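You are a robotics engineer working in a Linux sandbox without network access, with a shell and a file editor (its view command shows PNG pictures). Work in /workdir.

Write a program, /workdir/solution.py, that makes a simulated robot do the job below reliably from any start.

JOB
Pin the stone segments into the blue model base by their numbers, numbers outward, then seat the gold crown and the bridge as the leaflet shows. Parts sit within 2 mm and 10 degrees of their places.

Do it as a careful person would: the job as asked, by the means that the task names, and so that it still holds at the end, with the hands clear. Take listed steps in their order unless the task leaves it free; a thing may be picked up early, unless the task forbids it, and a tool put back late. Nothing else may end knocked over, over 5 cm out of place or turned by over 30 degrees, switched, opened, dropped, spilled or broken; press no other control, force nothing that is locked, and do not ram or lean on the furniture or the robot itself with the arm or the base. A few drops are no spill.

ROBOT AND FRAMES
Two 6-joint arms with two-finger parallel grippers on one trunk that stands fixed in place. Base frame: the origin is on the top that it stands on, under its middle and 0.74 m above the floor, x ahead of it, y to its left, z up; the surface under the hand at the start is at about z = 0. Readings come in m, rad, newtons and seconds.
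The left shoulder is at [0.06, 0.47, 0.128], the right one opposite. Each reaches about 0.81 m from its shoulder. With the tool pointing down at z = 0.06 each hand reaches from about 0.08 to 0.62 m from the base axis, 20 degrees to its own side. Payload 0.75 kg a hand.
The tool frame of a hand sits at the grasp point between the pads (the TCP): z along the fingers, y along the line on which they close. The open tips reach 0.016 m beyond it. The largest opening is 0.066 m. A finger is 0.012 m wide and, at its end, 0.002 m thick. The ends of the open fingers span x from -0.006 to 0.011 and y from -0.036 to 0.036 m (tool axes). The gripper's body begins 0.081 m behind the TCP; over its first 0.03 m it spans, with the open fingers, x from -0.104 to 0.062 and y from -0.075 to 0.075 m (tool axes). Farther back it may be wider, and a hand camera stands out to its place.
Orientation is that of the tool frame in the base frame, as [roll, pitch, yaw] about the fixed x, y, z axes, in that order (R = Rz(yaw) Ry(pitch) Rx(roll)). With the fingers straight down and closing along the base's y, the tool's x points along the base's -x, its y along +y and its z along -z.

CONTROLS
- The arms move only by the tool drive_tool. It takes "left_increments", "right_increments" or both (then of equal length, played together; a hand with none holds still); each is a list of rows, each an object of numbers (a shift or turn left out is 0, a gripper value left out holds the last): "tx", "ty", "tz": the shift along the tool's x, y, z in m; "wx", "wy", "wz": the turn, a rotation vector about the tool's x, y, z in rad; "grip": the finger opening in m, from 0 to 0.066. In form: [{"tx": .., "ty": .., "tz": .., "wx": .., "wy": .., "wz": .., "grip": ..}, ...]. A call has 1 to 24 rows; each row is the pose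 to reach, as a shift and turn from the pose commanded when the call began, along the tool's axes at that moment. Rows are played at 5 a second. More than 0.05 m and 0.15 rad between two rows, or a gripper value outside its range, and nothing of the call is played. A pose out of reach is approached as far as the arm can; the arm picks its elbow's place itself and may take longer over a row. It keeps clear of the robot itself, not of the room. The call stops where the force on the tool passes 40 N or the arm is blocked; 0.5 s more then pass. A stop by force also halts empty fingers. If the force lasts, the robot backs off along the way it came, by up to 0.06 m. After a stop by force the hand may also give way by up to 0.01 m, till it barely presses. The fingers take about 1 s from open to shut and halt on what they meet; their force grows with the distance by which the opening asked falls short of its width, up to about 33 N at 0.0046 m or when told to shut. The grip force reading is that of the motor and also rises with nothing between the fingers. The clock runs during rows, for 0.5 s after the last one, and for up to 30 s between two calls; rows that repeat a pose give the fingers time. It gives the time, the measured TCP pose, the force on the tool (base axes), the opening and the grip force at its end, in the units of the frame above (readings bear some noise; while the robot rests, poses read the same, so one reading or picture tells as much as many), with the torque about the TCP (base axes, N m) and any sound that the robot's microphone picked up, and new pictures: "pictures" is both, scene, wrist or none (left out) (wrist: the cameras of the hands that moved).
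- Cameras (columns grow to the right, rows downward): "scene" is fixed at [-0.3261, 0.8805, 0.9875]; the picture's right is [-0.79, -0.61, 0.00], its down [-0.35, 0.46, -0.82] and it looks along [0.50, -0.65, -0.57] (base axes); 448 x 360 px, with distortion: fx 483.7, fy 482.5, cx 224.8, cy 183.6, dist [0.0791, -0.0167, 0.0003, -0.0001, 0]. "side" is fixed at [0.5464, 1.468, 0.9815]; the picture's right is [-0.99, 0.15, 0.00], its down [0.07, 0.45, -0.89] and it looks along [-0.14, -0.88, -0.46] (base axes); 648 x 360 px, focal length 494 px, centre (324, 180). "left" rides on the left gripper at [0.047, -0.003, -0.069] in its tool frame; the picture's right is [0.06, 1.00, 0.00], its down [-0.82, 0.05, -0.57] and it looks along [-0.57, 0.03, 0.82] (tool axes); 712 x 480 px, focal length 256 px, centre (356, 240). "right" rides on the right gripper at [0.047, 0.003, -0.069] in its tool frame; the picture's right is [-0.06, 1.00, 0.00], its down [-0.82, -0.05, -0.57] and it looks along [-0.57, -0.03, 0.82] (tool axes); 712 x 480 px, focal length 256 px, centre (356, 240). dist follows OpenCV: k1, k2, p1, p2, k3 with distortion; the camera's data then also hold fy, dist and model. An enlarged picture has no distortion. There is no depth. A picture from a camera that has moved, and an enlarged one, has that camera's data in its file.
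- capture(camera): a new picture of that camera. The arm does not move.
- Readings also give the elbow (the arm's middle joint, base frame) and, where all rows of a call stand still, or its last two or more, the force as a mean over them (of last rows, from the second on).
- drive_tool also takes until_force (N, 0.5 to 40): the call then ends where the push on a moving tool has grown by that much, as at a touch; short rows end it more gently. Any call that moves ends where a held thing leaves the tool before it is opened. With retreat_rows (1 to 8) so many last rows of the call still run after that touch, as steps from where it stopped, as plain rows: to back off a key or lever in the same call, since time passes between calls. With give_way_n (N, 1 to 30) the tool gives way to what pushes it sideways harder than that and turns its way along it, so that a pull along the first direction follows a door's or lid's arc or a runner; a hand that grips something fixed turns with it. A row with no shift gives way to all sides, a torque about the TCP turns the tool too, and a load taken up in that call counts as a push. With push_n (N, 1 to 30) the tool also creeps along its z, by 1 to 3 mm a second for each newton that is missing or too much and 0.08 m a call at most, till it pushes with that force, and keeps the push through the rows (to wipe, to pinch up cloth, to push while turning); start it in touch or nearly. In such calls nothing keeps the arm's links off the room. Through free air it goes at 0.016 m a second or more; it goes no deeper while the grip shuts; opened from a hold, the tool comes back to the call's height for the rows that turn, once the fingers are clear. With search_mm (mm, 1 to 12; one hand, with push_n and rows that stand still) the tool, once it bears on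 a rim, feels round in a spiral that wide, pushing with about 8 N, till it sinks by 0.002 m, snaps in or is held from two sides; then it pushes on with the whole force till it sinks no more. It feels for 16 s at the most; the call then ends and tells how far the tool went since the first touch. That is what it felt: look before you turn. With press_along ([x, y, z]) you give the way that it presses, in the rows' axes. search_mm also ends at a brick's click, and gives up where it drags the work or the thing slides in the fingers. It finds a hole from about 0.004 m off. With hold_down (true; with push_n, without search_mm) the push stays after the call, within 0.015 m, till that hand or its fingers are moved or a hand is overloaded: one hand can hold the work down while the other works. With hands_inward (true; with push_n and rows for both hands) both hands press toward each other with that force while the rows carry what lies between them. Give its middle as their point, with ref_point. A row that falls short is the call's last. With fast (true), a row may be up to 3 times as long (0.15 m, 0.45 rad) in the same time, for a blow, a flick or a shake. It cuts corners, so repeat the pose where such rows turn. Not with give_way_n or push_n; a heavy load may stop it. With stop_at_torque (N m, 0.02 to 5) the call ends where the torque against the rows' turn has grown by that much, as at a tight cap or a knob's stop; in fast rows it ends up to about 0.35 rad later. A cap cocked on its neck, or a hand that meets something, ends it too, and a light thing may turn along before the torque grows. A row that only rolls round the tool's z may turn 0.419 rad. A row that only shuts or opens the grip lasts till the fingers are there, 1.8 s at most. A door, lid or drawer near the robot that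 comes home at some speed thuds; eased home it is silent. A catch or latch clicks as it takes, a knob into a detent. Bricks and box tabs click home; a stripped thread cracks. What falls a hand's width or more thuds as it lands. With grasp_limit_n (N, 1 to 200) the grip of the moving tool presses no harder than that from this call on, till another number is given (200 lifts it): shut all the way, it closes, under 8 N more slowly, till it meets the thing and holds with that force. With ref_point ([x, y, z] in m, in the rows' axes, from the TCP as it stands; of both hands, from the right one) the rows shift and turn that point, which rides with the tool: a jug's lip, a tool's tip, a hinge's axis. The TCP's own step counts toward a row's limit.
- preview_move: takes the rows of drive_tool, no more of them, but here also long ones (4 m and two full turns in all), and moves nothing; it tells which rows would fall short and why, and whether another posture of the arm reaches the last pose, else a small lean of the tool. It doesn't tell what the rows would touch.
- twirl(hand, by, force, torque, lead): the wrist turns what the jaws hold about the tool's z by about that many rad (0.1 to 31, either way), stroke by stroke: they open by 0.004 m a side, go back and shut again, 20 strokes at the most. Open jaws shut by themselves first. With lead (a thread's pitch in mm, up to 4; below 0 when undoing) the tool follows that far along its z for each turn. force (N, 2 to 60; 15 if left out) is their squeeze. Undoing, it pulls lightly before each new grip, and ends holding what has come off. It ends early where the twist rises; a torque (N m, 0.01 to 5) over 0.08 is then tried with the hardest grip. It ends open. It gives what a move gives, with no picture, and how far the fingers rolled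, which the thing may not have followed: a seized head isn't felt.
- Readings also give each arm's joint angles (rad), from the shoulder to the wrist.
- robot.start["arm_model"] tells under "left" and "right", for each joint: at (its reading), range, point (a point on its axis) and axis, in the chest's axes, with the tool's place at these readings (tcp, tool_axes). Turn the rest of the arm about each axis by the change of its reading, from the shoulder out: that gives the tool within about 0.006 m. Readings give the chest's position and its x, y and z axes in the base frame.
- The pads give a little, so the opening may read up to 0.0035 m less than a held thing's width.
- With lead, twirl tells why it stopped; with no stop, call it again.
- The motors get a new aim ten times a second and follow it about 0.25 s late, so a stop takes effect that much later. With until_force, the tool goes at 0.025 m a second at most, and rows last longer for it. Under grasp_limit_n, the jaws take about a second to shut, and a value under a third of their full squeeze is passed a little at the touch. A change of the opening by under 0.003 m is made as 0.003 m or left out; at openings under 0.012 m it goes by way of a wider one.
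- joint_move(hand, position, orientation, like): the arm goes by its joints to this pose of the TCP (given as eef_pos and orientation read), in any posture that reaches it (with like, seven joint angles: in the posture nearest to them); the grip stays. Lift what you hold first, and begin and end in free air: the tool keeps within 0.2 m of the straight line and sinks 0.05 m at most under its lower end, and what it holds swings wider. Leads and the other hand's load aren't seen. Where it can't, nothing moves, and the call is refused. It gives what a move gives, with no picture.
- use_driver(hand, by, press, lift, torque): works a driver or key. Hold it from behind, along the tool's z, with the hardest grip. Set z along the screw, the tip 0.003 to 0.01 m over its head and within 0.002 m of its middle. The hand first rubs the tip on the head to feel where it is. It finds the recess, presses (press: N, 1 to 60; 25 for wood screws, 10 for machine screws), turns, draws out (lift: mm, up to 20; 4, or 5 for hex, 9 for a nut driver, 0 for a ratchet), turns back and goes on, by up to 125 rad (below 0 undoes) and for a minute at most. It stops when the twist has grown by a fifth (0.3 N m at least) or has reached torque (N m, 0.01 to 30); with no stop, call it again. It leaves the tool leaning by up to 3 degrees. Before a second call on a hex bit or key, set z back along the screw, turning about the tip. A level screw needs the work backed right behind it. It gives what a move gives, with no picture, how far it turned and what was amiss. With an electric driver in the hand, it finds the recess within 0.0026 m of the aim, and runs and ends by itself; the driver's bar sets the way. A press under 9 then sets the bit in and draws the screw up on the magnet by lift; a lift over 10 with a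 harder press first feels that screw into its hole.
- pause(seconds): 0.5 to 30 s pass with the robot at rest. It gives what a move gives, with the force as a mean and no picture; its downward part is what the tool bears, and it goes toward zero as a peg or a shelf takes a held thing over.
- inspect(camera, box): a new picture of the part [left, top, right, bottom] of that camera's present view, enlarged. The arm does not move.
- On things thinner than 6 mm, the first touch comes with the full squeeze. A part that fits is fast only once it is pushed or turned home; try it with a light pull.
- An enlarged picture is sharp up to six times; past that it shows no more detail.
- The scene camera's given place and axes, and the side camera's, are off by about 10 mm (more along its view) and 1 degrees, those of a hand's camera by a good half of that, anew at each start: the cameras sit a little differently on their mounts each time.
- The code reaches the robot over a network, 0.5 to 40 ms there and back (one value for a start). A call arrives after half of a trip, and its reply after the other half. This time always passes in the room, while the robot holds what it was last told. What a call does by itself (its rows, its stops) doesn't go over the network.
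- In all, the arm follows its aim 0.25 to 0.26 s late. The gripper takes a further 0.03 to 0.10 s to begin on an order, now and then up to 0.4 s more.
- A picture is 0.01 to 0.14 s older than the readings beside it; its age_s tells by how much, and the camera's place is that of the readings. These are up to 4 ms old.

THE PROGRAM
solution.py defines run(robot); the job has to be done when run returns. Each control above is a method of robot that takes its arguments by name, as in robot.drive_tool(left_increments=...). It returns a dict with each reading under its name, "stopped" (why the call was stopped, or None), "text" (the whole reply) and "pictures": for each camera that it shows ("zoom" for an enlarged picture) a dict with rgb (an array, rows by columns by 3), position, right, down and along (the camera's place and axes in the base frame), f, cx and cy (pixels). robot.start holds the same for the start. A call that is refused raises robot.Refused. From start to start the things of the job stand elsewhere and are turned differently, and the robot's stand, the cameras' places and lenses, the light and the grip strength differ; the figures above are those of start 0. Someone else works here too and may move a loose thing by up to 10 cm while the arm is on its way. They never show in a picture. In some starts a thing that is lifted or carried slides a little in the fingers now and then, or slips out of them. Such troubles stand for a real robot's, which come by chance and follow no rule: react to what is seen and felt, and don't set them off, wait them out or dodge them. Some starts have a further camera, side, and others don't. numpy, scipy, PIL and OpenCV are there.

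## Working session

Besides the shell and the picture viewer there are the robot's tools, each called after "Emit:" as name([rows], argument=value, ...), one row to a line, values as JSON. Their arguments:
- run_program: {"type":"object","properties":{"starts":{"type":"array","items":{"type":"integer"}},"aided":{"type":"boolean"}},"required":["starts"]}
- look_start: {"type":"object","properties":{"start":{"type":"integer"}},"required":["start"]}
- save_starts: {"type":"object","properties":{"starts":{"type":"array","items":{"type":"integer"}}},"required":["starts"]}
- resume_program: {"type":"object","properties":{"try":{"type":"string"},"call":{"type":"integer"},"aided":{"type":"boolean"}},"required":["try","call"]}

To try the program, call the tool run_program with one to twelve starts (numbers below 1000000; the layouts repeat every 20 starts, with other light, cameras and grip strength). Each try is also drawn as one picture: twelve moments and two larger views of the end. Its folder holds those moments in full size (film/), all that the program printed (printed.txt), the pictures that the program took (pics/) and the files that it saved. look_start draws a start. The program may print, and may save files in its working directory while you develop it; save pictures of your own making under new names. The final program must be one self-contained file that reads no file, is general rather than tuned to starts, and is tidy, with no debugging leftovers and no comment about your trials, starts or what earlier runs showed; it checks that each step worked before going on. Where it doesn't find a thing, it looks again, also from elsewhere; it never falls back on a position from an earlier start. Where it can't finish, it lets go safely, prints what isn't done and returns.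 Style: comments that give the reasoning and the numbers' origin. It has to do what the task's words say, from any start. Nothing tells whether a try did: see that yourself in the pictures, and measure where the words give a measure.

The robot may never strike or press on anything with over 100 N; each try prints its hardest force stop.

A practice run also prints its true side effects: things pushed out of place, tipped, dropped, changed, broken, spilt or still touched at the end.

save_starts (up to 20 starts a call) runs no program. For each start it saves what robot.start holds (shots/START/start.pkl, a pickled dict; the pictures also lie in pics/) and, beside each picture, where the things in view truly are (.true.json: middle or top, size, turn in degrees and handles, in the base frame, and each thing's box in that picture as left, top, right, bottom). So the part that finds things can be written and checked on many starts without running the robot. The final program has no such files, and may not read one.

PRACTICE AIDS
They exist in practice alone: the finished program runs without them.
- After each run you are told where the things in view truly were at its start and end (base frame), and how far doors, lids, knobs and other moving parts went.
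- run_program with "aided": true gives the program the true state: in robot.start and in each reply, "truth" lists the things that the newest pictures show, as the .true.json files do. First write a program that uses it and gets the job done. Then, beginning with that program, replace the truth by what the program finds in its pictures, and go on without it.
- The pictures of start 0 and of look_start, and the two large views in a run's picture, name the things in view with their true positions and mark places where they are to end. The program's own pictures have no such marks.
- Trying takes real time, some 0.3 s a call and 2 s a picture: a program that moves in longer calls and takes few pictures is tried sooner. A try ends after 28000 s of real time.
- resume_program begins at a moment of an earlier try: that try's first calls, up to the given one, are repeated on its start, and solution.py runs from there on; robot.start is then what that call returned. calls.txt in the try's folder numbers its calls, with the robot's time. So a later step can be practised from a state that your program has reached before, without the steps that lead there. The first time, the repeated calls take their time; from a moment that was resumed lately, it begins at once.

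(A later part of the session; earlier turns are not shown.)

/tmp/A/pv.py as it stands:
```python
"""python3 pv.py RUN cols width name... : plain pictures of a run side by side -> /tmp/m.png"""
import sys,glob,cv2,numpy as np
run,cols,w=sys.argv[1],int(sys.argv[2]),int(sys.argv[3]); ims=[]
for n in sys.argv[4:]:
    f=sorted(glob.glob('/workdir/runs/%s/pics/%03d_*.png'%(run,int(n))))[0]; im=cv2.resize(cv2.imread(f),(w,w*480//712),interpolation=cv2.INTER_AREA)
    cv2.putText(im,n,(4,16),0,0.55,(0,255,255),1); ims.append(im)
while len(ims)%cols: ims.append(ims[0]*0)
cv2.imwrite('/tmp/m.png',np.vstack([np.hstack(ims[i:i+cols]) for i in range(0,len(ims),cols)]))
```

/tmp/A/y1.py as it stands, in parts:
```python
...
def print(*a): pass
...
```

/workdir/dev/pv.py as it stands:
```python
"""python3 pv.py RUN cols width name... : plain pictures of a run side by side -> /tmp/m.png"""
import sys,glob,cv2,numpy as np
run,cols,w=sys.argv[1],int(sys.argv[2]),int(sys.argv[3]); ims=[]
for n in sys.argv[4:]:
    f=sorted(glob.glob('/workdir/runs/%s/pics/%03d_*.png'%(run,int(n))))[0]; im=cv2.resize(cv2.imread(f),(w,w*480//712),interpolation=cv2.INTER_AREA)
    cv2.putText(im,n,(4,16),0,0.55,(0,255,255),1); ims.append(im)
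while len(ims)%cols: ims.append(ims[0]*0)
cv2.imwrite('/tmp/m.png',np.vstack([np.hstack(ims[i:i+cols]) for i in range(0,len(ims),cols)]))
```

```bash
cd /workdir/dev; wc -l src/*.py; cat src/n_handling.py
```

```text
    15 src/a_header.py
   106 src/b_geometry.py
   146 src/c_solids.py
    40 src/d_models.py
   136 src/d_parts.py
    69 src/d_robot_model.py
   173 src/e_vision.py
    82 src/f_colours.py
   218 src/g_arm.py
   178 src/h_room.py
    62 src/i_calibration.py
   243 src/j_survey.py
   196 src/k_recognition.py
   200 src/l_planning.py
   363 src/m_scout.py
   330 src/n_handling.py
   124 src/o_job.py
  2681 total


# ---------------------------------------------------------------------------
# Picking up and putting in
# ---------------------------------------------------------------------------

PIN_LENGTH = -PIN[-1][2] * MM
STUMP_HEIGHT = 4.2 * MM


def socket(name, local, holder):
    """The Place of a part on its pin or stump. With two thirds of that entered, it slides home by itself."""
    depth = PIN_LENGTH if name in SEGMENTS else STUMP_HEIGHT
    return Place(local, holder, depth, 0.35 * depth)


class Handler:
    """Moves parts from place to place."""

    def __init__(self, scout):
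        self.scout, self.mover, self.arm, self.scene = scout, scout.mover, scout.arm, scout.scene
        self.held = None        # the name of the part in the hand
        self.in_hand = None     # its Fit in the hand's axes

    def seats(self, name):
        """A part's Places in the model. The crown is best kept the way round it had on the stand, but fits both."""
        return [socket(name, ON_BASE[name] @ turn("z", half), self.scene.base)
                for half in ((0, np.pi) if name == "crown" else (0,))]

    def rack_places(self, name):
        scene = self.scene
        places = [socket(name, slot @ turn("z", half), rack)
                  for rack in scene.racks for slot in rack.shape.slots for half in (0, np.pi) if name in SEGMENTS]
        others = list(scene.parts.values()) + scene.spots
        return [place for place in places if clearances(place.pose[None, :3, 3] + (0, 0, 5 * MM), others)[0] > 12 * MM]

    def table_places(self, name):
        # A segment would not stay standing on its pin.
        steady = rests(name)[1:] if name in SEGMENTS else rests(name)
        return [Place(shift(*point, 0) @ turn("z", yaw) @ rest, slack=0.6 * MM)
                for point in self.scene.free for yaw in np.arange(8) * np.pi / 4 for rest in steady]

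    def plan(self, name):
        """The grip (pose and width) for a part, and the Place to take it to next."""
        grips, start, ignore = grips_for(name), None, []
        if self.held:
            grips += Grips(inverse(self.in_hand.pose)[None], np.array([self.arm.opening + SQUEEZE]), np.zeros(1))
        else:
            part = self.scene.parts[name]
            start, ignore = Place(part.pose), [part]
            # What lies on the table shows its height there better than the calibration does. It has
            # more slack than a stop on the table, so that a grip which was planned for a stop still does.
            foot = carry(part.pose, part.shape.corners)[:, 2].min()
            if foot < 3 * MM:
                start = Place(shift(0, 0, -foot) @ part.pose, slack=1.0 * MM)
        seats, racks, table = self.seats(name), self.rack_places(name), self.table_places(name)
        # First the quick search; last one in which a finger may brush what lies close by.
        for ends, stops, leeway, limit in ((seats[:1], racks, 0.5 * MM, 6.5), (seats, racks + table, 0.5 * MM, 20),
                                           (seats, racks + table, 2.8 * MM, np.inf)):
            cost, grip, place = Route(self.mover, grips, start, ends, stops, ignore, leeway).first_step(limit)
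            if cost < limit:
                dev(" plan", name, "cost %.1f" % cost, "tilt %d" % (np.arccos(-grips.poses[grip][2, 2]) / DEG), "w %.0f" % (grips.widths[grip] / MM), "to", "table" if place.holder is None else "base" if place.holder is self.scene.base else "rack")  # dev
                return grips.poses[grip], grips.widths[grip], place
        raise Cramped("there is no way to take it to its place")

    def opening_for(self, hand, width, ignore, most):
        """The widest opening round a part, up to so much more than its width, for which there is room."""
        spares = np.linspace(most, SPARE_OPENING / 2, 5)
        return width + next((spare for spare in spares if room_to_work(self.mover, hand, width, spare, ignore) > 0),
                            spares[-1])

    def pick(self, name, grip, width):
        arm, part = self.arm, self.scene.parts[name]
        arm.set_grip(self.opening_for(part.pose @ grip, width, [part], 2 * SPARE_OPENING))
        planned = part.pose @ grip
        self.mover.travel(raised(planned, HOVER))
        self.scout.measure(part, spread(1.0 * MM, 2 * DEG))
        # The hand keeps its planned lean: a picture may err by 3 degrees, which is 8 mm at the hand's far corners.
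        tips = carry(part.pose @ grip, FINGER_TIP)
        hand = turn("z", heading(part.pose @ grip @ inverse(planned))) @ planned
        hand[:3, 3] += tips - carry(hand, FINGER_TIP)
        # A part that stands on its pin falls at a touch, so the fingers come down straight.
        arm.settle(raised(hand, HOVER), shift(*FINGER_TIP), np.array([5, 1.5, 5]) * MM, tries=2)
        arm.settle(raised(hand, 3 * MM), shift(*FINGER_TIP), 1.0 * MM)
        # Too deep is better than too high. A tip may rest on the table here, which says nothing about the joints.
        for _ in range(3):
            arm.slide(raised(hand, -0.6 * MM), learn=False)
            if (carry(arm.pose, FINGER_TIP) - carry(hand, FINGER_TIP))[2] < 0.6 * MM:
                break
        expected = inverse(arm.pose) @ part.pose
        arm.set_grip(0, grasp_limit_n=20)
        dev(" grip %.1f of %.1f" % (arm.opening / MM, width / MM), arm.reply["right_grasp_force"])  # dev
        # The pads give by up to 3.5 mm.
        if not -4.5 * MM < arm.opening - width < 2.5 * MM:
            raise Lost(part)
        del self.scene.parts[name]
        # The fingers centre it between them.
        expected[1, 3] -= (expected @ grip)[1, 3]
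        self.hold(name, Fit(expected, spread(0.8 * MM, 3 * DEG)))
        arm.slide(raised(arm.pose, HOVER))
        self.measure_load()

    def hold(self, name, fit):
        self.held, self.in_hand = name, fit
        self.arm.load = carry(fit.pose, PARTS[name].corners) if name else np.zeros((0, 3))

    @property
    def load(self):
        return Thing(PARTS[self.held], self.arm.pose @ self.in_hand.pose)

    def search_load(self):
        """The Fit of a part that has slid by up to 8 mm, or swung, along the fingers' faces."""
        arm, shape = self.arm, PARTS[self.held]
        view = self.scout.view_of(carry(arm.pose, FINGER_TIP), 30 * MM, [])
        slides = np.array([(x, 0, z) for x in np.arange(-8, 8.1, 0.8)
                           for z in np.arange(-6, 9.1, 1.5)]) * MM @ arm.pose[:3, :3].T
        starts = []
        for angle in np.arange(-90, 91, 5) * DEG:
            pose = arm.pose @ shift(*FINGER_TIP) @ turn("y", angle) @ shift(*-FINGER_TIP) @ self.in_hand.pose
            search = EdgeSearch(view.picture, shape, pose, view.blockers)
            if len(search.shown) > 30:
                scores = search.contrasts(pose, slides) - 0.1 * abs(angle)
                starts += [(scores[i], shift(*slides[i]) @ pose) for i in np.argsort(-scores)[:6]]
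        doubt, fits = spread(np.array([1.2, 0.4, 1.5]) * MM, np.array([2, 4, 3]) * DEG), []
        for _, pose in sorted(starts, key=lambda start: -start[0])[:36]:
            for _ in range(2):
                fit = fit_edges(view.picture, shape, seen_from(inverse(arm.pose), Fit(inverse(arm.pose) @ pose, doubt)),
                                view.blockers, pose, 6)
                pose = fit.pose
            fits.append(fit)
        fit = max(fits, key=lambda fit: fit.match)
        devfit(view.picture, shape, Fit(self.load.pose, fit.cov), fit, view.blockers)  # dev
        return fit

    def measure_load(self):
        """Finds how the part sits between the fingers now."""
        arm, last = self.arm, self.in_hand
        if arm.has_lost_load():
            raise Trouble("it has slipped out of the fingers")
        prior = Fit(last.pose, last.cov + spread(np.array([0.4, 0.15, 0.4]) * MM, np.array([0.6, 1.5, 0.6]) * DEG))
        fit = self.scout.sighting(PARTS[self.held], seen_from(inverse(arm.pose), prior), self.scene.solids)
        if fit.match < 0.8:
            found = self.search_load()
            # A pose in which little of the part would show matches easily, so it has to explain more edges, too.
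            explains_more = found.match * found.count > fit.match * fit.count
            if found.match > fit.match + 0.06 and (explains_more or fit.match < 0.66):
                fit = found
            dev("  swung", round(fit.match, 2), fmt(inverse(arm.pose @ last.pose) @ fit.pose))  # dev
            if fit.match < 0.66:
                raise Trouble("it does not show between the fingers")
        self.hold(self.held, seen_from(arm.pose, fit))
        distance, angle = gap_between(last.pose, self.in_hand.pose)
        if distance > 2.5 * MM or angle > 6 * DEG:
            raise NoWay("it has slid in the fingers")

    def hand_for(self, place, x=0.0, y=0.0, z=0.0):
        """The hand's pose that has the part so far beside (in its own axes) and above a place."""
        return shift(0, 0, z) @ place.pose @ shift(x, y, 0) @ inverse(self.in_hand.pose)

    def offset(self, place):
        """Where the held part's leading end is, against where it is to be, in the place's axes."""
        end = np.array([0, 0, -place.depth if self.held in SEGMENTS else 0])
        return carry(inverse(place.pose) @ self.load.pose, end) - end

    def put(self, place):
        arm, name = self.arm, self.held
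        # Its neighbour is a millimetre away, so a segment comes down a little to the other side.
        aside = -1.2 * MM if place.holder is self.scene.base and name in SEGMENTS else 0
        self.mover.travel(self.hand_for(place, x=aside, z=place.approach))
        self.measure_load()
        if place.holder is None:
            arm.slide(self.hand_for(place, z=4 * MM))
            arm.slide(self.hand_for(place), learn=False)
        else:
            self.scout.measure(place.holder, spread(2.5 * MM, (*LEVEL, 2 * DEG)), [self.load])
            arm.slide(self.hand_for(place, x=aside, z=place.poised + 0.7 * MM))
            self.insert(place)
        self.release(place)

    def insert(self, place):
        """Lowers the held part into its place; where it lands on the rim, it tries beside that."""
        arm, depth = self.arm, place.depth
        end = shift(0, 0, -depth if self.held in SEGMENTS else 0)
        snapshot((self, place), "insert %s" % self.held)  # dev
        drift, across = np.zeros(2), np.linspace(-3, 3, 31) * MM
        # Where the place may truly be, across the pin: pictures err by about a millimetre.
        chances = np.exp(-0.5 * (across / (1.3 * MM)) ** 2)
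        for attempt in range(10):
            x = across[chances.argmax()]
            if attempt % 3 == 0:
                self.scout.measure(place.holder, spread(0.6 * MM, (*LEVEL, 0.5 * DEG)), [self.load])
                self.measure_load()
            arm.settle(self.hand_for(place, x, 0, place.poised), self.in_hand.pose @ end,
                       np.array([0.5, 0.8, 1.0]) * MM, tries=4)
            dev("  over", (self.offset(place) / MM).round(1))  # dev
            arm.slide(self.hand_for(place, *((x, 0) - drift), depth - 3.5 * MM), learn=False)
            dev("  in", (self.offset(place) / MM).round(1), arm.reply["right_ft_force"])  # dev
            landed = self.offset(place)
            if landed[2] > depth + 2 * MM and arm.is_pressing():
                raise Trouble("something is in the hand's way")
            drift += 0.5 * (landed[:2] - (x, 0))
            # The taper catches from about 0.7 mm off, so a miss rules out that much round where it landed,
            # unless it was also too far off the other way.
            chances *= 1 - 0.75 * np.exp(-0.5 * ((across - landed[0]) / (0.55 * MM)) ** 2 - (landed[1] / MM) ** 4)
            if landed[2] < depth - 1.5 * MM:
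                arm.slide(self.hand_for(place, *landed[:2] / 2, place.slack - 1 * MM), learn=False)
                dev("  down", (self.offset(place) / MM).round(1), arm.reply["right_ft_force"])  # dev
                self.measure_load()
                dev("  seen", (self.offset(place) / MM).round(1))  # dev
                if self.offset(place)[2] < place.slack + 1.5 * MM:
                    return
            arm.slide(self.hand_for(place, x, 0, place.poised))
        raise Trouble("it does not go in")

    def release(self, place):
        arm, name = self.arm, self.held
        part = Part(PARTS[name], place.pose, holder=place.holder)
        self.hold(None, None)
        arm.set_grip(self.opening_for(arm.pose, arm.opening + SQUEEZE, [], SPARE_OPENING))
        self.scene.parts[name] = part
        arm.slide(raised(arm.pose, HOVER))
        if place.holder is not self.scene.base:
            self.scout.measure(part, spread(1.5 * MM, 3 * DEG))
            dev("  left", fmt(inverse(place.pose) @ part.pose))  # dev
            # A slot places a part better than one picture does.
            distance, angle = error_of(name, part.pose, place.pose)
            if place.holder and distance < 1.5 * MM and angle < 4 * DEG:
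                part.pose = place.pose

    def set_down(self):
        """Lets the held part go just over a bare patch of table, whichever way up it is."""
        arm, mover = self.arm, self.mover
        for point, pose in product(self.scene.free, orientations(heading(arm.pose) + np.pi + np.arange(8) * np.pi / 4,
                                                                 (0, 0.4, -0.4), (0,))):
            pose = shift(*point - carry(pose, FINGER_TIP)[:2], TABLE_MARGIN - mover.lowest(pose)) @ pose
            if mover.room(joints_for(np.array([pose, raised(pose, HOVER)])), arm.opening + 2 * SPARE_OPENING,
                          loaded=False) > -MM:
                with suppress(NoWay):
                    mover.travel(raised(pose, HOVER))
                    arm.slide(raised(pose, -TABLE_MARGIN), learn=False)
                    self.hold(None, None)
                    arm.set_grip(arm.opening + 2 * SPARE_OPENING)
                    return arm.slide(raised(pose, 40 * MM))
        raise Trouble("there is no room to set it down")

    def loose_grips(self, part):
        """Hand poses and openings that have a part between the fingers any way round, the best first."""
        corners, found = carry(part.pose, part.shape.corners), []
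        body = carry(part.pose, part.shape.lofts[0].corners).mean(0)
        for pose in orientations(np.arange(48) * 7.5 * DEG, np.arange(-7, 8) * 8 * DEG, (0,)):
            across = (corners - body) @ pose[:3, 1]
            hand = carry(pose, hand_points(0.0))
            pads = hand[hand[:, 2] < hand[:, 2].min() + 6 * MM].mean(0)
            pose[:3, 3] = body - pads + pose[:3, 1] * (across.min() + across.max()) / 2
            pose[2, 3] = self.scene.level_at(body) - hand[:, 2].min() + 0.7 * MM
            room = room_to_work(self.mover, pose, np.ptp(across), SPARE_OPENING, [part])
            if room > -MM:
                cost = (pose[2, 2] + np.ptp(across) / (20 * MM) - min(room, 0) / MM
                        + self.mover.failures_near(joints_for(pose)))
                found.append((cost, pose, np.ptp(across) + SPARE_OPENING))
        return [way[1:] for way in sorted(found, key=lambda way: way[0])]

    def drag(self, name):
        """Slides a part toward the open table. A loose pinch will do for that, in which it may also turn."""
        arm, mover, part = self.arm, self.mover, self.scene.parts[name]
        corners = carry(part.pose, part.shape.corners)
        others = [thing for thing in self.scene.things + OWN_PARTS if thing is not part]
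        toward = HUB[:3, 3] - part.middle
        angles = np.arctan2(toward[1], toward[0]) + np.array([0, 30, -30, 60, -60, 100, -100]) * DEG
        for length, (pose, opening), angle in product((0.06, 0.03, 0.0), self.loose_grips(part)[:12], angles):
            way = np.array([shift(along * np.cos(angle), along * np.sin(angle), 2 * MM)
                            for along in np.linspace(0, length, 9)])
            rooms = clearances(carry(way, corners), others).min(1)
            if rooms.min() >= min(rooms[0], 0) and mover.room(joints_for(way @ pose), opening, [part]) > -MM:
                with suppress(NoWay):
                    arm.set_grip(opening)
                    mover.travel(raised(pose, HOVER))
                    arm.settle(raised(pose, 6 * MM), shift(*FINGER_TIP), 1.5 * MM)
                    arm.slide(raised(pose, -MM), learn=False)
                    arm.set_grip(0, grasp_limit_n=10)
                    dev("  drag", length, round(angle / DEG), arm.opening)  # dev
                    arm.slide(way[-1] @ pose, pace=0.006, learn=False)
                    arm.set_grip(opening)
                    part.pose = way[-1] @ part.pose
                    return arm.slide(raised(way[-1] @ pose, HOVER))

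    def press(self, name, depth):
        """Pushes a part home with the shut fingertips; the soft joints make about a newton of each millimetre."""
        arm, part = self.arm, self.scene.parts[name]
        top = carry(part.pose, (0, 0, part.shape.corners[:, 2].max()))
        arm.set_grip(0)
        for pose in orientations(heading(part.pose) + np.array([1, 3, 0, 2]) * np.pi / 2, (0, 0.3, -0.3), (0,)):
            pose[:3, 3] = top - pose[:3, :3] @ FINGER_TIP
            if self.mover.room(joints_for(np.array([pose, raised(pose, HOVER)])), ignore=[part]) > -MM:
                self.mover.travel(raised(pose, HOVER))
                self.scout.measure(self.scene.base, spread(1.5 * MM, (*LEVEL, 1 * DEG)))
                pose[:3, 3] += carry(part.pose, (0, 0, part.shape.corners[:, 2].max())) - top
                arm.settle(raised(pose, 9 * MM), shift(*FINGER_TIP), 1.0 * MM)
                arm.slide(raised(pose, -depth), pace=0.004, learn=False)
                dev("  pressed", arm.reply["right_ft_force"], fmt(inverse(pose) @ arm.pose))  # dev
                return arm.slide(raised(pose, HOVER))

    def suits(self, place):
        """Whether the grip, as it has turned out, leaves the hand room at a place."""
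        hand, width = self.hand_for(place, z=place.slack), self.arm.opening + SQUEEZE
        return (room_to_work(self.mover, hand, width, SPARE_OPENING / 2, []) > -1.2 * MM
                and self.mover.is_allowed(self.hand_for(place), 3 * MM))

    def install(self, name):
        """Takes a part to its seat, changing the grip on the way if need be."""
        place = None
        for _ in range(12):
            try:
                if not self.held:
                    grip, width, place = self.plan(name)
                    self.pick(name, grip, width)
                if not place or not self.suits(place):
                    place = self.plan(name)[2]
                self.put(place)
                if place.holder is self.scene.base:
                    return
            except NoWay as reason:
                place = None
                dev("NOWAY", reason)  # dev
                print(f"Planning anew for part {name}: {reason}.")
            except Cramped:
                if not self.held and not self.scene.parts[name].holder:
                    self.drag(name)
                raise
        raise Trouble("no grip suits its place")
```

```bash
cd /workdir/dev; cat src/m_scout.py
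```

```text
# ---------------------------------------------------------------------------
# Keeping track of where everything is
# ---------------------------------------------------------------------------

@dataclass(eq=False)
class Part(Thing):
    holder: Thing = None    # the base, a rack or the stand, if it sits in one


SPOT = Shape([Loft([circle(18, z) for z in (0, 36)], "stone", spacing=50)])     # holds any part, however it lies
LEVEL = (0.3 * DEG, 0.3 * DEG)      # how well the calibration tells the level


class Scene:
    """What is known to be on the table."""

    def __init__(self):
        self.wall = SHOULDER[1] - FOOT_RADIUS
        self.base = None
        self.leaflets, self.racks, self.stands, self.clutter = [], [], [], []
        self.parts = {}     # by name; not the one in the hand
        self.spots = []     # what looks like a part but has no name yet
        self.free = np.zeros((0, 2))    # points with bare table all round

    @property
    def solids(self):
        """The things whose shapes are known."""
        return ([self.base] if self.base else []) + self.racks + self.stands + list(self.parts.values())

    @property
    def things(self):
        return self.solids + self.leaflets + self.spots + self.clutter

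    @property
    def seated(self):
        return tuple(name for name in PARTS if name in self.parts and self.parts[name].holder is self.base)

    @property
    def model(self):
        """The base and the parts in it."""
        return [self.base] + [self.parts[name] for name in self.seated]

    def move(self, thing, pose):
        """Gives a thing a new pose, with all that sits in it."""
        for part in self.parts.values():
            if part.holder is thing:
                part.pose = pose @ inverse(thing.pose) @ part.pose
        thing.pose = pose

    def level_at(self, point):
        """The height of what a loose part would rest on at a point."""
        plumb = np.array([(*point[:2], z) for z in np.arange(0.5, 32) * MM])
        inside = np.min([thing.distances(plumb, 1.0) for thing in [self.base] + self.racks + self.stands], axis=0) < 0
        return plumb[inside, 2].max(initial=0.0)

    def sockets(self, name):
        """The poses in which a part may sit in the base or a rack."""
        slots = [(self.base, SLOTS.values())] + [(rack, rack.shape.slots) for rack in self.racks]
        return [holder.pose @ slot @ turn("z", half) for half in (0, np.pi)
                for holder, each in (slots if name in SEGMENTS else [(self.base, [ON_BASE[name]])]) for slot in each]

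    def holder_of(self, name, pose):
        """The base if a part is in its seat, else the rack that it stands in, if any."""
        distance, angle = error_of(name, pose, self.base.pose @ ON_BASE[name])
        if distance < 4 * MM and angle < 10 * DEG:
            return self.base
        return next((rack for rack in self.racks
                     if pose[2, 2] > 0.95 and rack.distances(pose[None, :3, 3], 1.0)[0] < 3 * MM), None)


def around(point, reach):
    return point + reach * np.vstack([np.eye(3), -np.eye(3)])


class Scout:
    """Looks about with the hand camera, and keeps the Scene up to date."""

    def __init__(self, mover):
        self.mover, self.arm, self.scene = mover, mover.arm, mover.scene
        self.tint = None
        self.overviews = []

    def colours(self, picture):
        return Colours(picture, self.tint)

    def locate_base(self):
        """Looks over the table from above until something like the base shows; returns its middle."""
        for x, y, z, yaw, pitch in ((0.27, -0.27, 0.27, 0, 0.15), (0.27, -0.15, 0.27, 0, 0.0),
                                    (0.22, -0.22, 0.22, 0.3, 0.5), (0.28, -0.36, 0.26, 0, 0.2),
                                    (0.26, -0.05, 0.26, 0, 0.3)):
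            self.mover.travel(shift(x, y, z) @ turn("z", yaw) @ turn("y", pitch) @ FINGERS_DOWN)
            picture = self.arm.look()
            self.overviews.append(picture)
            if self.tint is None:
                self.tint = table_tint(picture)
            # Before the calibration, places may be 25 mm off.
            self.scene.leaflets = find_leaflets([self.colours(view) for view in self.overviews], 25 * MM)
            found = find_base(self.colours(picture), self.scene.leaflets)
            if found is not None and self.scene.leaflets:
                return found.pose[:3, 3] if isinstance(found, Fit) else found
        raise Trouble("the base was not found")

    def view_fingers(self, middle):
        """Two Fits of the hand in the camera's axes; where the ground behind is too dark, it moves on."""
        views = []
        for count, opening in enumerate((0.022, 0.046, 0.03, 0.056, 0.016, 0.04)):
            self.arm.set_grip(opening)
            fit = find_fingers(self.arm)
            if fit:
                views.append(fit)
                self.arm.camera = inverse(fit.pose)
            elif count:
                self.mover.look_from(middle + (0, 0, 0.05), sight_line(2.4 * count, 0.3), 0.2)
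            if len(views) == 2:
                return views
        raise Trouble("the fingers could not be made out")

    def calibrate(self):
        """Looks at the fingers, and at the base from all round, until the views agree."""
        arm, mover = self.arm, self.mover
        middle = self.locate_base()
        finger_views, base_views, base = self.view_fingers(middle), [], None
        arm.set_grip(WIDE_OPEN)
        # Each view bends the joints differently: yaw of the hand, its lean, and the camera's distance.
        for count, (yaw, pitch, roll, distance) in enumerate(3 * [
                (0, 0.2, 0, 0.2), (1.2, -0.3, 0.2, 0.17), (2.4, 0.3, 0, 0.17), (0, 0.75, 0.3, 0.24),
                (0, -0.35, 0, 0.17), (-1.2, -0.3, -0.2, 0.17), (-2.4, 0.3, 0, 0.17), (-1.3, 0.5, 0.4, 0.2)]):
            pose = turn("z", bearing(middle) + yaw) @ turn("y", pitch) @ turn("x", roll) @ FINGERS_DOWN
            pose[:3, 3] = middle - pose[:3, :3] @ (arm.camera[:3, 3] + distance * np.array([-0.25, 0, 0.97]))
            if mover.room(joints_for(pose)) < 12 * MM or mover.lowest(pose) < 0.07:
                continue
            try:
                mover.travel(pose)
            except NoWay:
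                continue
            picture = arm.look(middle + circle(0.06 if len(base_views) > 2 else 0.075, 0))
            fit = find_base(self.colours(picture), self.scene.leaflets)
            if not isinstance(fit, Fit):
                middle = self.locate_base() if fit is None else fit
                continue
            if len(base_views) > 2 and np.linalg.norm((fit.pose - base)[:2, 3]) > 12 * MM:
                base_views = []     # it has been moved
            base_views.append((picture.reading, seen_from(picture.pose, fit)))
            base, misfits = calibrate(arm, finger_views, base_views, fit.pose)
            middle = base[:3, 3]
            if count >= 6 and (misfits < 6).sum() >= 5:
                self.scene.base = Thing(BASE, base)
                dev("calibrated", misfits.round(1))  # dev
                return
        raise Trouble("the views of the base do not agree")

    def wide_views(self, twist):
        """The Colours of wide pictures that cover the table between them."""
        arm, mover = self.arm, self.mover
        for x, y in ((0.3, -0.45), (0.36, -0.2), (0.33, 0.0), (0.14, -0.06), (0.06, -0.22)):
            for x_less, pitch in product((0, 0.03, 0.06), (0.15, 0.4, -0.1, 0.65)):
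                pose = turn("y", pitch) @ turn("z", twist) @ FINGERS_DOWN
                ahead = arm.camera[:3, 3] + 0.29 * np.array([-0.12, 0, 0.99])
                pose[:3, 3] = (x - x_less, y + 0.08 * twist, 0) - pose[:3, :3] @ ahead
                if mover.room(joints_for(pose)) > 10 * MM:
                    with suppress(NoWay):
                        mover.travel(pose)
                        mover.open_wide()
                        self.overviews.append(arm.look())
                        break
        if len(self.overviews) < 3:
            raise Trouble("the table can't be overlooked from here")
        pictures, self.overviews = self.overviews, []
        for picture in pictures:    # some may date from before the calibration
            picture.pose, picture.hand = arm.camera_pose(picture.reading), link_poses(picture.reading + arm.offsets)[3]
        return [self.colours(picture) for picture in pictures]

    def follow_base(self, views):
        """Looks at the base from above: where it was, and else wherever the views show its colour."""
        scene = self.scene
        for view in [None] + views:
            found = find_base(view, scene.leaflets, scene.seated) if view else scene.base.pose[:3, 3]
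            with suppress(NoWay, Lost):
                if found is not None:
                    middle = found.pose[:3, 3] if isinstance(found, Fit) else found
                    self.mover.look_from(middle, sight_line(bearing(middle), 0.15), 0.18, scene.model)
                    if view:
                        found = find_base(self.colours(self.arm.look(middle + circle(0.075, 0))), scene.leaflets,
                                          scene.seated)
                        if isinstance(found, Fit):
                            scene.move(scene.base, shift(*found.pose[:2, 3], BASE_TOP) @ turn("z", heading(found.pose)))
                    return self.measure(scene.base, spread(2.5 * MM, (*LEVEL, 2 * DEG)))
        raise Trouble("the base was not found")

    def survey(self, views):
        """Maps the table anew; parts are taken to lie where they did, unless the table is bare there."""
        scene = self.scene
        scene.leaflets = find_leaflets(views, 6 * MM) or scene.leaflets
        scene.wall = min(find_wall(views), SHOULDER[1] - FOOT_RADIUS)
        self.follow_base(views)
        plan = Plan(views, scene.leaflets + OWN_PARTS + scene.model)
        scene.racks, scene.stands = plan.updated(scene.racks, plan.racks()), plan.updated(scene.stands, plan.stands())
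        scene.parts = {name: part for name, part in scene.parts.items()
                       if (part.holder in scene.solids if part.holder else not plan.is_bare(part.middle))}
        scene.spots = []
        self.mark_spots(views, "warm")
        self.map_ground(views)
        dev("survey", len(scene.racks), len(scene.stands), len(scene.spots), len(scene.clutter), len(scene.free), round(scene.wall, 3))  # dev

    def mark_spots(self, views, kind):
        scene = self.scene
        spots = Plan(views, scene.leaflets + OWN_PARTS + list(scene.parts.values()), rim=4).spots(kind)
        # The other job's parts lie beyond y = 0.2.
        scene.spots += [Thing(SPOT, shift(*spot[:2], scene.level_at(spot))) for spot in spots if spot[1] < 0.2]

    def map_ground(self, views):
        scene = self.scene
        scene.clutter, scene.free = Plan(views, OWN_PARTS + scene.solids + scene.leaflets + scene.spots).ground()

    def view_of(self, middle, reach, subjects):
        """A close View, from where the hand is, of the things at a point."""
        picture = self.arm.look(around(middle, reach))
        return View(self.colours(picture), [thing for thing in self.scene.solids if thing not in subjects])

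    def guesses_at(self, spot, names):
        """Looks at a spot from above, then at what seems to be its number, until one guess stands out."""
        scene, views, guesses = self.scene, [], []
        level = spot.pose[2, 3]
        middle, sight = spot.pose[:3, 3] + (0, 0, 12 * MM), sight_line(bearing(spot.middle), 0.2)
        for aside in (0.25, -0.6, 0.9, 2.5):
            try:
                self.mover.look_from(middle, sight, 0.12, [spot])
            except NoWay:
                break
            views.append(self.view_of(middle, (24 if guesses else 32) * MM, []))
            for leaning in (False, True):
                if not guesses or np.mean(guesses[0].matches) < 0.8:
                    guesses += first_guesses(views[0], names, middle, level, scene.sockets, leaning)
                if not guesses:
                    return []
                guesses = best_guesses(guesses, views, names)
            best = guesses[0]
            lead = best.score - max([guess.score for guess in guesses[1:]], default=-np.inf)
            dev(" view", best.name, np.round(best.matches, 2), round(best.score), round(min(lead, 999)), best.read)  # dev
            if len(views) > 1 and (lead > (25 if best.read else 60) or np.mean(best.matches) < 0.6):
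                break
            middle, outward = carry(best.fit.pose, PARTS[best.name].middle), best.fit.pose[:3, 1]
            sight = sight_line(np.arctan2(-outward[1], -outward[0]) + aside, 0.9 if outward[2] < 0.7 else 0.5)
        return [guess for guess in guesses if np.mean(guess.matches) > 0.72]

    def name_spots(self, names):
        """Turns spots into the named parts. Those whose numbers were read have the first claim to their names."""
        scene = self.scene
        found = [(spot, self.guesses_at(spot, names))
                 for spot in sorted(scene.spots, key=lambda spot: bearing(spot.middle))]
        for spot, guesses in sorted((pair for pair in found if pair[1]),
                                    key=lambda pair: (not pair[1][0].read, -np.mean(pair[1][0].matches))):
            guess = next((guess for guess in guesses if guess.name not in scene.parts), None)
            if guess:
                part = Part(PARTS[guess.name], guess.fit.pose, holder=scene.holder_of(guess.name, guess.fit.pose))
                # One part may have shown as two spots.
                if all(np.linalg.norm(part.middle - other.middle) > 5 * MM for other in scene.parts.values()):
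                    scene.parts[guess.name] = part
                scene.spots.remove(spot)

    def find_caps(self, stand, names):
        """Finds out which way round the stand is, and what sits on it."""
        scene, ways = self.scene, []
        self.mover.look_from(stand.middle, sight_line(bearing(stand.middle), 0.35), 0.14, [stand] + scene.spots)
        view = self.view_of(stand.middle, 48 * MM, [stand])
        for half in (0, np.pi):
            prior = Fit(stand.pose @ turn("z", half), spread(2.5 * MM, (0.3 * DEG, 0.3 * DEG, 2 * DEG)))
            fit = fit_edges(view.picture, STAND, prior, view.blockers)
            caps = [Guess(name, Fit(fit.pose @ ON_STAND[name], spread(0.8 * MM, 2 * DEG))).weigh([view])
                    for name in COVERS if name in names]
            ways.append((sum(cap.score for cap in caps) + 200 * fit.match, fit, caps))
        _, fit, caps = max(ways, key=lambda way: way[0])
        dev("stand", round(fit.match, 2), [round(way[0]) for way in ways], [(cap.name, round(cap.fit.match, 2), round(cap.score)) for cap in caps])  # dev
        scene.move(stand, fit.pose)
        for cap in caps:
            if cap.fit.match > 0.7 and cap.score > -30:
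                scene.parts[cap.name] = Part(PARTS[cap.name], cap.fit.pose, holder=stand)
                scene.spots = [spot for spot in scene.spots
                               if np.linalg.norm((spot.middle - cap.fit.pose[:3, 3])[:2]) > 20 * MM]

    def explore(self, twist, held):
        """Maps the table, and finds the parts that are neither known nor held."""
        scene = self.scene

        def missing():
            return [name for name in PARTS if name not in scene.parts and name != held]

        views = self.wide_views(twist)
        self.survey(views)
        for stand in scene.stands:
            if any(name in COVERS for name in missing()):
                with suppress(NoWay):
                    self.find_caps(stand, missing())
        if "bridge" in missing():
            self.mark_spots(views, "porcelain")
        if missing():
            self.name_spots(missing())
        if scene.spots and not missing():
            scene.spots = []
            self.map_ground(views)

    def sighting(self, shape, prior, blockers, retry=False):
        """Fits a shape to a new picture, taken from where the hand is."""
        picture = self.arm.look(carry(prior.pose, shape.middle + 1.1 * (shape.corners - shape.middle)
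                                      + 3 * MM * unit(shape.corners - shape.middle)))
        blockers = [hand_in(picture)] + [thing for thing in blockers if in_sight(picture, thing)]
        fit = fit_edges(picture, shape, prior, blockers)
        if retry and fit.match < 0.9:
            # One edge may have been taken for another, as the near rim of a slot for the far one.
            other = max((fit_edges(picture, shape, Fit(prior.pose @ shift(*slide), prior.cov), blockers)
                         for slide in around(0, 3 * MM)), key=lambda fit: fit.match)
            fit = other if other.match > fit.match + 0.06 else fit
        devfit(picture, shape, prior, fit, blockers)  # dev
        return fit

    def measure(self, thing, doubt, apart=()):
        """Corrects a thing's pose as seen from here, which cancels what the calibration leaves.

        The base is seen as one with the parts in it, but for those that are to be kept apart.
        """
        scene, shape, whole = self.scene, thing.shape, [thing]
        if thing is scene.base:
            seated = tuple(name for name in scene.seated if scene.parts[name] not in apart)
            shape, whole = model_with(seated), whole + [scene.parts[name] for name in seated]
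        prior = Fit(thing.pose if isinstance(thing, Part) else levelled(thing.pose), doubt)
        fit = self.sighting(shape, prior, [other for other in {*scene.solids, *apart} if other not in whole],
                            thing is not scene.base)
        # In a wrong place, under 0.4 of the base's edges are found, and up to 0.65 of a small part's.
        if fit.match < (0.55 if thing is scene.base else 0.7):
            raise Lost(thing)
        scene.move(thing, fit.pose)

    def height_in_seat(self, name):
        """Looks from outside at a part in the base, and tells how much too high it stands."""
        scene, part = self.scene, self.scene.parts[name]
        inward = heading(scene.base.pose @ ON_BASE[name]) - np.pi / 2
        for aside in (0.0, -0.7, 0.7):
            sight = sight_line(inward + aside, 0.9)
            way = part.middle - self.arm.camera_pose(self.arm.reading)[:3, 3]
            if aside or unit(way) @ sight < 0.85 or np.linalg.norm(way) > 0.16:
                self.mover.look_from(part.middle, sight, 0.12, scene.model)
            self.mover.open_wide()
            self.measure(scene.base, spread(1.5 * MM, (*LEVEL, 1 * DEG)), [part])
            seat = scene.base.pose @ ON_BASE[name]
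            view = self.view_of(part.middle, part.shape.radius + 3 * MM, [part])
            # On its pin or stump it can only be too high, and that shows well from the side.
            doubt = spread(np.array([0.4, 0.4, 1.2]) * MM, 2 * DEG)
            fits = [fit_edges(view.picture, part.shape, Fit(shift(0, 0, z * MM) @ seat, doubt), view.blockers)
                    for z in (0, 2, 4, 6)]
            fit = max(fits, key=lambda fit: fit.match)
            error = inverse(seat) @ fit.pose
            digit = view.digit_match(name, fit.pose) if name in SEGMENTS else None
            devfit(view.picture, part.shape, Fit(seat, fit.cov), fit, view.blockers)  # dev
            dev("  check", name, "m%.2f" % fit.match, fmt(error), digit and round(float(digit), 2))  # dev
            # The job allows 2 mm and 10 degrees; the rest is for what a picture may err by.
            if (fit.match > 0.72 and np.linalg.norm(error[:2, 3]) < 1.4 * MM
                    and gap_between(seat, fit.pose)[1] < 7 * DEG and (digit is None or digit > 0.66)):
                # What seems a shift outward is a wrong distance along the line of sight.
                line = carry(inverse(seat), view.picture.eye)
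                return error[2, 3] - error[1, 3] * line[2] / line[1]
        raise Lost(part)
```

```bash
cd /workdir/dev; cat src/o_job.py; cat src/l_planning.py
```

```text
# ---------------------------------------------------------------------------
# The job
# ---------------------------------------------------------------------------

class Job:
    # So many troubles with one part, and it is left out.
    PATIENCE = 10

    def __init__(self, robot):
        self.arm, self.scene = Arm(robot), Scene()
        self.mover = Mover(self.arm, self.scene)
        self.scout = Scout(self.mover)
        self.handler = Handler(self.scout)
        self.mapped = False     # whether the Scene is up to date
        self.current = None     # the name of the part that is being worked on
        self.checked = set()    # the parts that were last seen well seated
        self.troubles = dict.fromkeys([None, *PARTS], 0)
        self.troubles_in_hand = 0

    def check(self, name):
        """Makes sure that a part sits right; one that stands high is pressed, and else taken out again."""
        self.current = name
        self.checked.discard(name)
        for depth in (6 * MM, 14 * MM, 0):
            if self.scout.height_in_seat(name) < 1.3 * MM:
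                return self.checked.add(name)
            if depth:
                self.handler.press(name, depth)
        self.scene.parts[name].holder = None
        raise Trouble("it does not go home")

    def wanted(self):
        """The parts, in the leaflet's order, that are not given up; a cap also needs what it covers."""
        return [name for name in PARTS
                if all(self.troubles[each] < self.PATIENCE for each in (name, *COVERS.get(name, ())))]

    def assemble(self):
        """Goes on from whatever state the work is in, to its end."""
        scene, handler = self.scene, self.handler
        if not scene.base:
            self.scout.calibrate()
        if not self.mapped:
            # Each survey holds the camera differently, so that the fingers hide something else.
            self.scout.explore(0.5 * np.sin(2.4 * sum(self.troubles.values())), handler.held)
            self.mapped = True
        dev(sorted(map(str, scene.parts)))  # dev
        if handler.held and (self.troubles_in_hand > 1 or handler.held not in self.wanted()):
            handler.set_down()
            raise Trouble("it has been set down for a new grip")
        for name in self.wanted():
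            if name not in scene.seated:
                self.current = name
                dev("==", name)  # dev
                snapshot(self, "install %s" % name)  # dev
                if name not in scene.parts and name != handler.held:
                    raise Trouble("it has not been found")
                handler.install(name)
                self.check(name)
            elif name not in self.checked:
                self.check(name)
        # A later step may have upset an earlier one.
        dev("== final")  # dev
        snapshot(self, "final")  # dev
        for name in sorted(self.wanted(), key=lambda name: COVERS.get(name, (name,))[-1]):
            self.check(name)

    def recover(self, trouble):
        """Gets the hand clear, and forgets what may no longer be true."""
        arm, scene, handler = self.arm, self.scene, self.handler
        self.troubles[self.current] += 1
        self.mapped = False
        if arm.has_lost_load():
            handler.hold(None, None)
        self.troubles_in_hand = self.troubles_in_hand + 1 if handler.held else 0
        lost = getattr(trouble, "thing", None)
        scene.racks = [rack for rack in scene.racks if rack is not lost]
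        for name, part in list(scene.parts.items()):
            if part is lost or (name == self.current and part.holder is not scene.base):
                del scene.parts[name]
                self.checked.discard(name)
                scene.spots.append(Thing(SPOT, shift(*part.middle[:2], scene.level_at(part.middle))))
        self.lift()
        self.mover.note_failure(arm.joints)

    def lift(self):
        """Draws the hand straight up out of whatever it is among, without what it was not meant to hold."""
        arm = self.arm
        with suppress(Trouble, arm.robot.Refused):
            if not self.handler.held and arm.grip == 0:
                arm.set_grip(arm.opening + SPARE_OPENING)
            if self.mover.lowest(arm.pose) < Mover.CRUISE_HEIGHT - 20 * MM:
                arm.slide(raised(arm.pose, HOVER))

    def work(self):
        while self.troubles[None] < self.PATIENCE and sum(self.troubles.values()) < 4 * self.PATIENCE:
            try:
                return self.assemble()
            except Exception as trouble:    # whatever it was, the remedy is to get clear and look again
                if DEV["calls"] > DEV.get("limit", 1e9): raise  # dev
                dev("TROUBLE", trouble if isinstance(trouble, Trouble) else "!!" + traceback.format_exc()[-900:])  # dev
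                print(f"Looking again (part {self.current}): {trouble}.")
                self.recover(trouble)
                snapshot(self, "trouble")  # dev

    def withdraw(self):
        """Sets down what is still held, and takes the hand well away from the model."""
        with suppress(Trouble, self.arm.robot.Refused):
            if self.handler.held:
                self.handler.set_down()
        self.lift()
        with suppress(Trouble, self.arm.robot.Refused):
            self.mover.travel(HUB)


def run(robot):
    park_left_arm(robot)
    job = Job(robot)
    job.work()
    job.withdraw()
    undone = [str(name) for name in PARTS if name not in job.checked]
    print("Not done: seating " + ", ".join(undone) + "." if undone
          else "All nine segments, the crown and the bridge are seated.")


# ---------------------------------------------------------------------------
# Choosing grips, and places at which to change them
# ---------------------------------------------------------------------------

HOVER = 30 * MM         # lifts a pin, or the fingertips, clear of the tallest teeth
SPARE_OPENING = 9 * MM  # of the fingers round a part; in the crowded arch, half of it
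SQUEEZE = 1.2 * MM      # by which the opening reads less than the width of a held part


@dataclass
class Grips:
    """Poses of the hand in a part's axes, the part's width in each, and how poorly each holds."""
    poses: np.ndarray
    widths: np.ndarray
    costs: np.ndarray

    def __add__(self, other):
        return Grips(*(np.concatenate([getattr(self, key), getattr(other, key)])
                       for key in ("poses", "widths", "costs")))


def faces_to_pinch(name):
    """Pairs of faces (mm): the turn from y to across them, their middle, half sizes and distance, and a cost."""
    if name in SEGMENTS:
        (_, _, left), (x, _, right) = CUTS[name]
        inner, ends = x + PROFILE[0][0] * np.sin(right * DEG), PARTS[name].lofts[0].corners[:, 0] / MM
        # The cut faces can't be held once there is a neighbour. The more they slant, the less
        # they hold, and the nearer the pads have to be to their outer edges.
        slant = left - right
        return [(0, (0, 0, 5.5), (inner, 5.5), 16.2, 0),
                (90, ((ends.min() + ends.max()) / 2, slant / 12, 7), (7 - slant / 30, 7),
                 np.ptp(ends), 0.7 + slant / 22)]
    middle, length = PARTS[name].middle / MM, np.ptp(PARTS[name].corners[:, 0]) / MM
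    return [(0, (0, 0, 3.2), (4, 2.5), 10.6, 0), (90, (*middle[:2], 3.2), (4, 2.5), length, 0.5)]


@lru_cache(maxsize=None)
def grips_for(name):
    """Grips from all round each pair of faces, with the fingertips well on them."""
    pitches = np.array([0, 12, 25, 35, 42, 48, 55, 65, 78, 90, 103, 115, 132, 138, 155]) * DEG
    pitches = np.r_[pitches, -pitches[1:], np.pi] if name in COVERS else np.r_[pitches[:12], -pitches[1:12]]
    # The hand may stop a millimetre or two short, so what counts is the strip just behind the tips.
    pad = FINGER_TIP + np.array([(x, 0, z) for x in np.linspace(-5.5, 5.5, 7) for z in (0, -1.5, -3)]) * MM
    poses, widths, costs = [], [], []
    for angle, middle, halves, width, cost in faces_to_pinch(name):
        faces = shift(*np.multiply(middle, MM)) @ turn("z", angle * DEG)
        for flip, pitch, x, z in product((0, np.pi), pitches, np.arange(-3, 4), (-0.25, 0.3)):
            hand = (shift(x * MM, 0, z * halves[1] * MM) @ turn("z", flip) @ turn("y", pitch)
                    @ FINGERS_DOWN @ shift(*-FINGER_TIP))
            share = np.clip((halves - abs(carry(hand, pad)[:, ::2]) / MM) / 1.5 + 0.5, 0, 1).prod(1).mean()
            if share > 0.36:
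                poses.append(faces @ hand)
                widths.append(width * MM)
                costs.append(cost + 1.5 * (1 - share) + 0.08 * abs(x))
    return Grips(np.array(poses), np.array(widths), np.array(costs)) + grips_by_ends(name)


def grips_by_ends(name):
    """Grips on a part's top and its lowest end, only good for moving it from where no other grip has room."""
    low, high = PARTS[name].corners[:, 2].min(), PARTS[name].corners[:, 2].max()
    ends = shift(0, 0, (low + high) / 2) @ turn("x", np.pi / 2)
    pitch, flip, x, z = np.array(list(product(np.arange(24) * 15 * DEG, (0, np.pi), (-3, 0, 3), (1.8, 3.5)))).T
    poses = ends @ turn("y", pitch) @ turn("z", flip) @ FINGERS_DOWN
    # The farther the tips get past the part's axis, the better.
    poses[:, :3, 3] = ends[:3, 3] + np.einsum("nij,nj->ni", poses[:, :3, :3],
                                              np.column_stack([x, 0 * x, z]) * MM - FINGER_TIP)
    return Grips(poses, np.full(len(poses), high - low), 4.4 + 0.1 * abs(x) - 0.35 * z)


def raised(hand, height):
    """The hand drawn up and away between its fingers' planes."""
    across = hand[..., :3, 1]
    moved = np.array(hand)
    moved[..., :3, 3] += height * unit(np.array([0, 0, 1]) - across * across[..., 2:])
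    return moved


def room_to_work(mover, hand, width, spare, ignore):
    """The room for a hand to come down to a pose and leave it, shut on a part or opened."""
    joints = joints_for(np.array([raised(hand, height) for height in (0, 5 * MM, 13 * MM, HOVER)]))
    return min(mover.room(joints, opening, ignore, loaded=False) for opening in (width - SQUEEZE, width + spare))


@dataclass(eq=False)
class Place:
    """A pose for a part, on the table or in the axes of the Thing that holds it there."""
    local: np.ndarray
    holder: Thing = None
    depth: float = 0.0      # how far the pin or the stump goes in
    slack: float = 0.0      # how far above it the part may be let go

    @property
    def pose(self):
        return self.local if self.holder is None else self.holder.pose @ self.local

    @property
    def poised(self):
        """The height from which a part is aimed: a pin just over its slot, a cap just over the teeth beside it."""
        return max(self.depth + 1.8 * MM, 9 * MM)

    @property
    def approach(self):
        """The height at which a part arrives: a pin has to pass over the teeth, too."""
        return HOVER + 2 * self.slack


class Route:
    """The cheapest way of a part to its seat, through up to two stops at which the grip is changed.

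    The costs of each grip at each place begin as hopeful ones, from the arm's posture alone.
    Only those on the best route are checked for room, until that route stays the best.
    """
    STOP_COST = 3.0

    def __init__(self, mover, grips, start, seats, stops, ignore, leeway):
        """Without a start (a Place), the part is in the hand by the last of the grips.

        The leeway is how much of the margins round things may be used up.
        """
        self.mover, self.grips, self.start, self.ignore, self.leeway = mover, grips, start, ignore, leeway
        self.places = seats + stops + ([start] if start else [])
        self.seats, self.stops = np.arange(len(seats)), len(seats) + np.arange(len(stops))
        poses = np.array([shift(0, 0, place.slack) @ place.pose for place in self.places])
        self.hands = poses[:, None] @ grips.poses
        self.costs = np.full(self.hands.shape[:2], np.inf)
        # Leant by over 60 degrees, the hand's body would meet the table.
        upright = self.hands[..., 2, 2] < -0.5
        self.costs[upright] = self.posture_costs(self.hands[upright])
        # From low down, the camera sees a rack edge on and a die face on, and misjudges both by over a millimetre.
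        eye_level = carry(grips.poses, mover.arm.camera[:3, 3])[:, 2]
        lowness = np.clip((55 * MM - eye_level) / (20 * MM), 0, 1)
        for stop in self.stops:
            self.costs[stop] += 2.5 * lowness * (self.places[stop].holder is not None)
        self.checks = np.zeros(self.costs.shape, int)

    def posture_costs(self, hands):
        joints, above = joints_for(hands), joints_for(raised(hands, HOVER + 8 * MM))
        corners = hand_points(0.022)[ConvexHull(hand_points(0.022)).vertices]
        height = (hands[:, 2, :3] @ corners.T + hands[:, 2, 3:] + allowance(corners)).min(1) - TABLE_MARGIN
        # Within 0.12 m of the shoulder's axis, the robot may or may not let the fingers' rail pass.
        inmost = np.linalg.norm(carry(hands, HAND_BODY[0].corners)[..., :2] - SHOULDER[:2], axis=-1).min(1)
        usable = self.mover.possible(joints) & self.mover.possible(above) & (height > -self.leeway)
        spare = np.minimum(joints - JOINT_LOW, JOINT_HIGH - joints).min(1)
        costs = (0.6 * np.arccos(-hands[:, 2, 2].clip(-1, 1)) ** 3 + 4 * np.maximum(0.2 - spare, 0)
                 + 50 * np.maximum(0.12 - inmost, 0) + 1.5 * self.mover.failures_near(above))
        return np.where(usable, costs, np.inf)

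    def check(self, place, grip):
        """Adds the cost of tight room to a grip at a place; the second time, it asks the robot."""
        hand = self.hands[place, grip]
        self.checks[place, grip] += 1
        if self.checks[place, grip] == 1:
            spare = SPARE_OPENING / 2 if place in self.seats or self.leeway > MM else SPARE_OPENING
            room = room_to_work(self.mover, hand, self.grips.widths[grip], spare, self.ignore)
            self.costs[place, grip] += 0.8 * max(1 - room / MM, 0) ** 1.5 if room > -self.leeway else np.inf
            hopeless = room < -self.leeway - 6 * MM
        else:
            hopeless = not self.mover.is_allowed(hand, 12 * MM - 3 * self.leeway)
        if hopeless:    # then moving the fingertips a little won't help
            turned_alike = abs(self.grips.poses[:, :3, :3] - self.grips.poses[grip, :3, :3]).max((1, 2)) < 1e-6
            self.costs[place, turned_alike] = np.inf

    def cheapest(self):
        """The cost of the best route by the costs so far, and its steps: (place, grip) to take and to put."""
        taking = self.costs + self.grips.costs
        seat = self.seats[self.costs[self.seats].argmin(0)]
        onward, stages = self.costs[self.seats].min(0), []
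        for _ in range(2 if len(self.stops) else 0):
            totals = taking[self.stops] + onward
            via = self.costs[self.stops] + totals.min(1)[:, None] + self.STOP_COST
            stages.append((via.min(0) < onward, via.argmin(0), totals.argmin(1)))
            onward = np.minimum(onward, via.min(0))
        if self.start:
            grip = np.argmin(taking[-1] + onward)
            cost, steps = taking[-1, grip] + onward[grip], [(len(self.places) - 1, grip)]
        else:
            grip, cost, steps = len(onward) - 1, onward[-1], []
        for stopping, stop_for, grip_from in reversed(stages):
            if stopping[grip]:
                stop = stop_for[grip]
                steps += [(self.stops[stop], grip), (self.stops[stop], grip_from[stop])]
                grip = grip_from[stop]
        return cost, steps + [(seat[grip], grip)]

    def first_step(self, limit):
        """The cost of the best route, if below a limit, the number of its first grip and the Place to put the part."""
        for _ in range(2500):
            cost, steps = self.cheapest()
            if not cost < limit:
                break
            least = min(self.checks[step] for step in steps)
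            if least == 2:
                place, grip = steps[1 if self.start else 0]
                return cost, grip, self.places[place]
            for step in steps:
                if self.checks[step] == least:
                    self.check(*step)
        return np.inf, None, None
```

```bash
cd /workdir/dev; python3 - <<'E'
import re,glob,os
L=open('../runs/033_start127/calls.txt').read().split('\n')
n=0
for l in L:
    p=l.split()
    if len(p)<4: continue
    if p[3] in('capture','inspect'): n+=1
    t=float(p[1])
    if 330<t<900 and int(p[0])%12==0: print(l,n)
E
ls ../runs/033_start127/pics | head -20
```

```text
240 336.7 s preview_move 53
252 351.5 s drive_tool 57
264 363.5 s drive_tool 60
276 373.2 s drive_tool 65
288 389.1 s inspect 67
300 398.8 s drive_tool 69
312 417.1 s drive_tool 69
324 432.0 s capture 72
336 447.1 s inspect 76
348 470.8 s preview_move 78
360 485.0 s drive_tool 79
372 504.2 s drive_tool 79
384 512.3 s preview_move 83
396 532.3 s preview_move 86
408 549.3 s drive_tool 87
420 567.7 s drive_tool 88
432 580.5 s drive_tool 92
444 596.4 s preview_move 94
456 617.4 s capture 96
468 626.8 s capture 100
480 645.8 s preview_move 103
492 662.8 s drive_tool 104
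504 682.3 s capture 105
516 691.9 s capture 109
528 710.5 s preview_move 112
540 727.0 s drive_tool 113
552 744.6 s drive_tool 115
564 752.5 s preview_move 117
576 767.4 s preview_move 119
588 782.8 s drive_tool 123
600 795.6 s drive_tool 126
612 810.0 s preview_move 129
624 817.9 s preview_move 134
636 830.0 s inspect 141
648 844.3 s inspect 146
660 861.8 s drive_tool 148
672 873.7 s preview_move 150
684 886.1 s drive_tool 155
000_left.json
000_left.png
000_right.json
000_right.png
000_scene.json
000_scene.png
000_side.json
000_side.png
004_right.json
004_right.png
007_zoom.json
007_zoom.png
009_zoom.json
009_zoom.png
014_zoom.json
014_zoom.png
017_zoom.json
017_zoom.png
021_zoom.json
021_zoom.png
```

```bash
cd /workdir/dev; ls ../runs/033_start127/pics/*.png | sed 's/.*\///' | awk -F_ '$1>=270 && $1<=720 {printf "%s ", $1 substr($2,1,1)}'; echo; python3 pv.py 033_start127 6 260 $(ls ../runs/033_start127/pics/*.png | sed 's/.*\///' | awk -F_ '$1>=520 && $1<=660 {printf "%s ", $1}')
```

```text
271z 276z 277z 279z 280z 287z 290z 296z 302z 306z 307z 309z 310z 317z 324z 325z 335z 355r 358r 362r 365r 368z 371z 374z 378z 384z 394z 414r 418r 421r 424r 427z 430z 434z 446z 460r 464r 467r 470r 473z 476z 479z 490z 500r 503r 506r 509r 512r 515z 519z 522z 533z 550r 553r 556r 559r 562r 565z 568z 572z 583z 591z 592z 600z 606z 614z 622z 627z 628z 630z 631z 638z 642z 648z 655z 659z 660z 664z 665z 667z 668z 669z 675z 676z 680z 681z 684z 685z 686z 690z 691z 693z 694z 698z 704z 705z 711z 
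```

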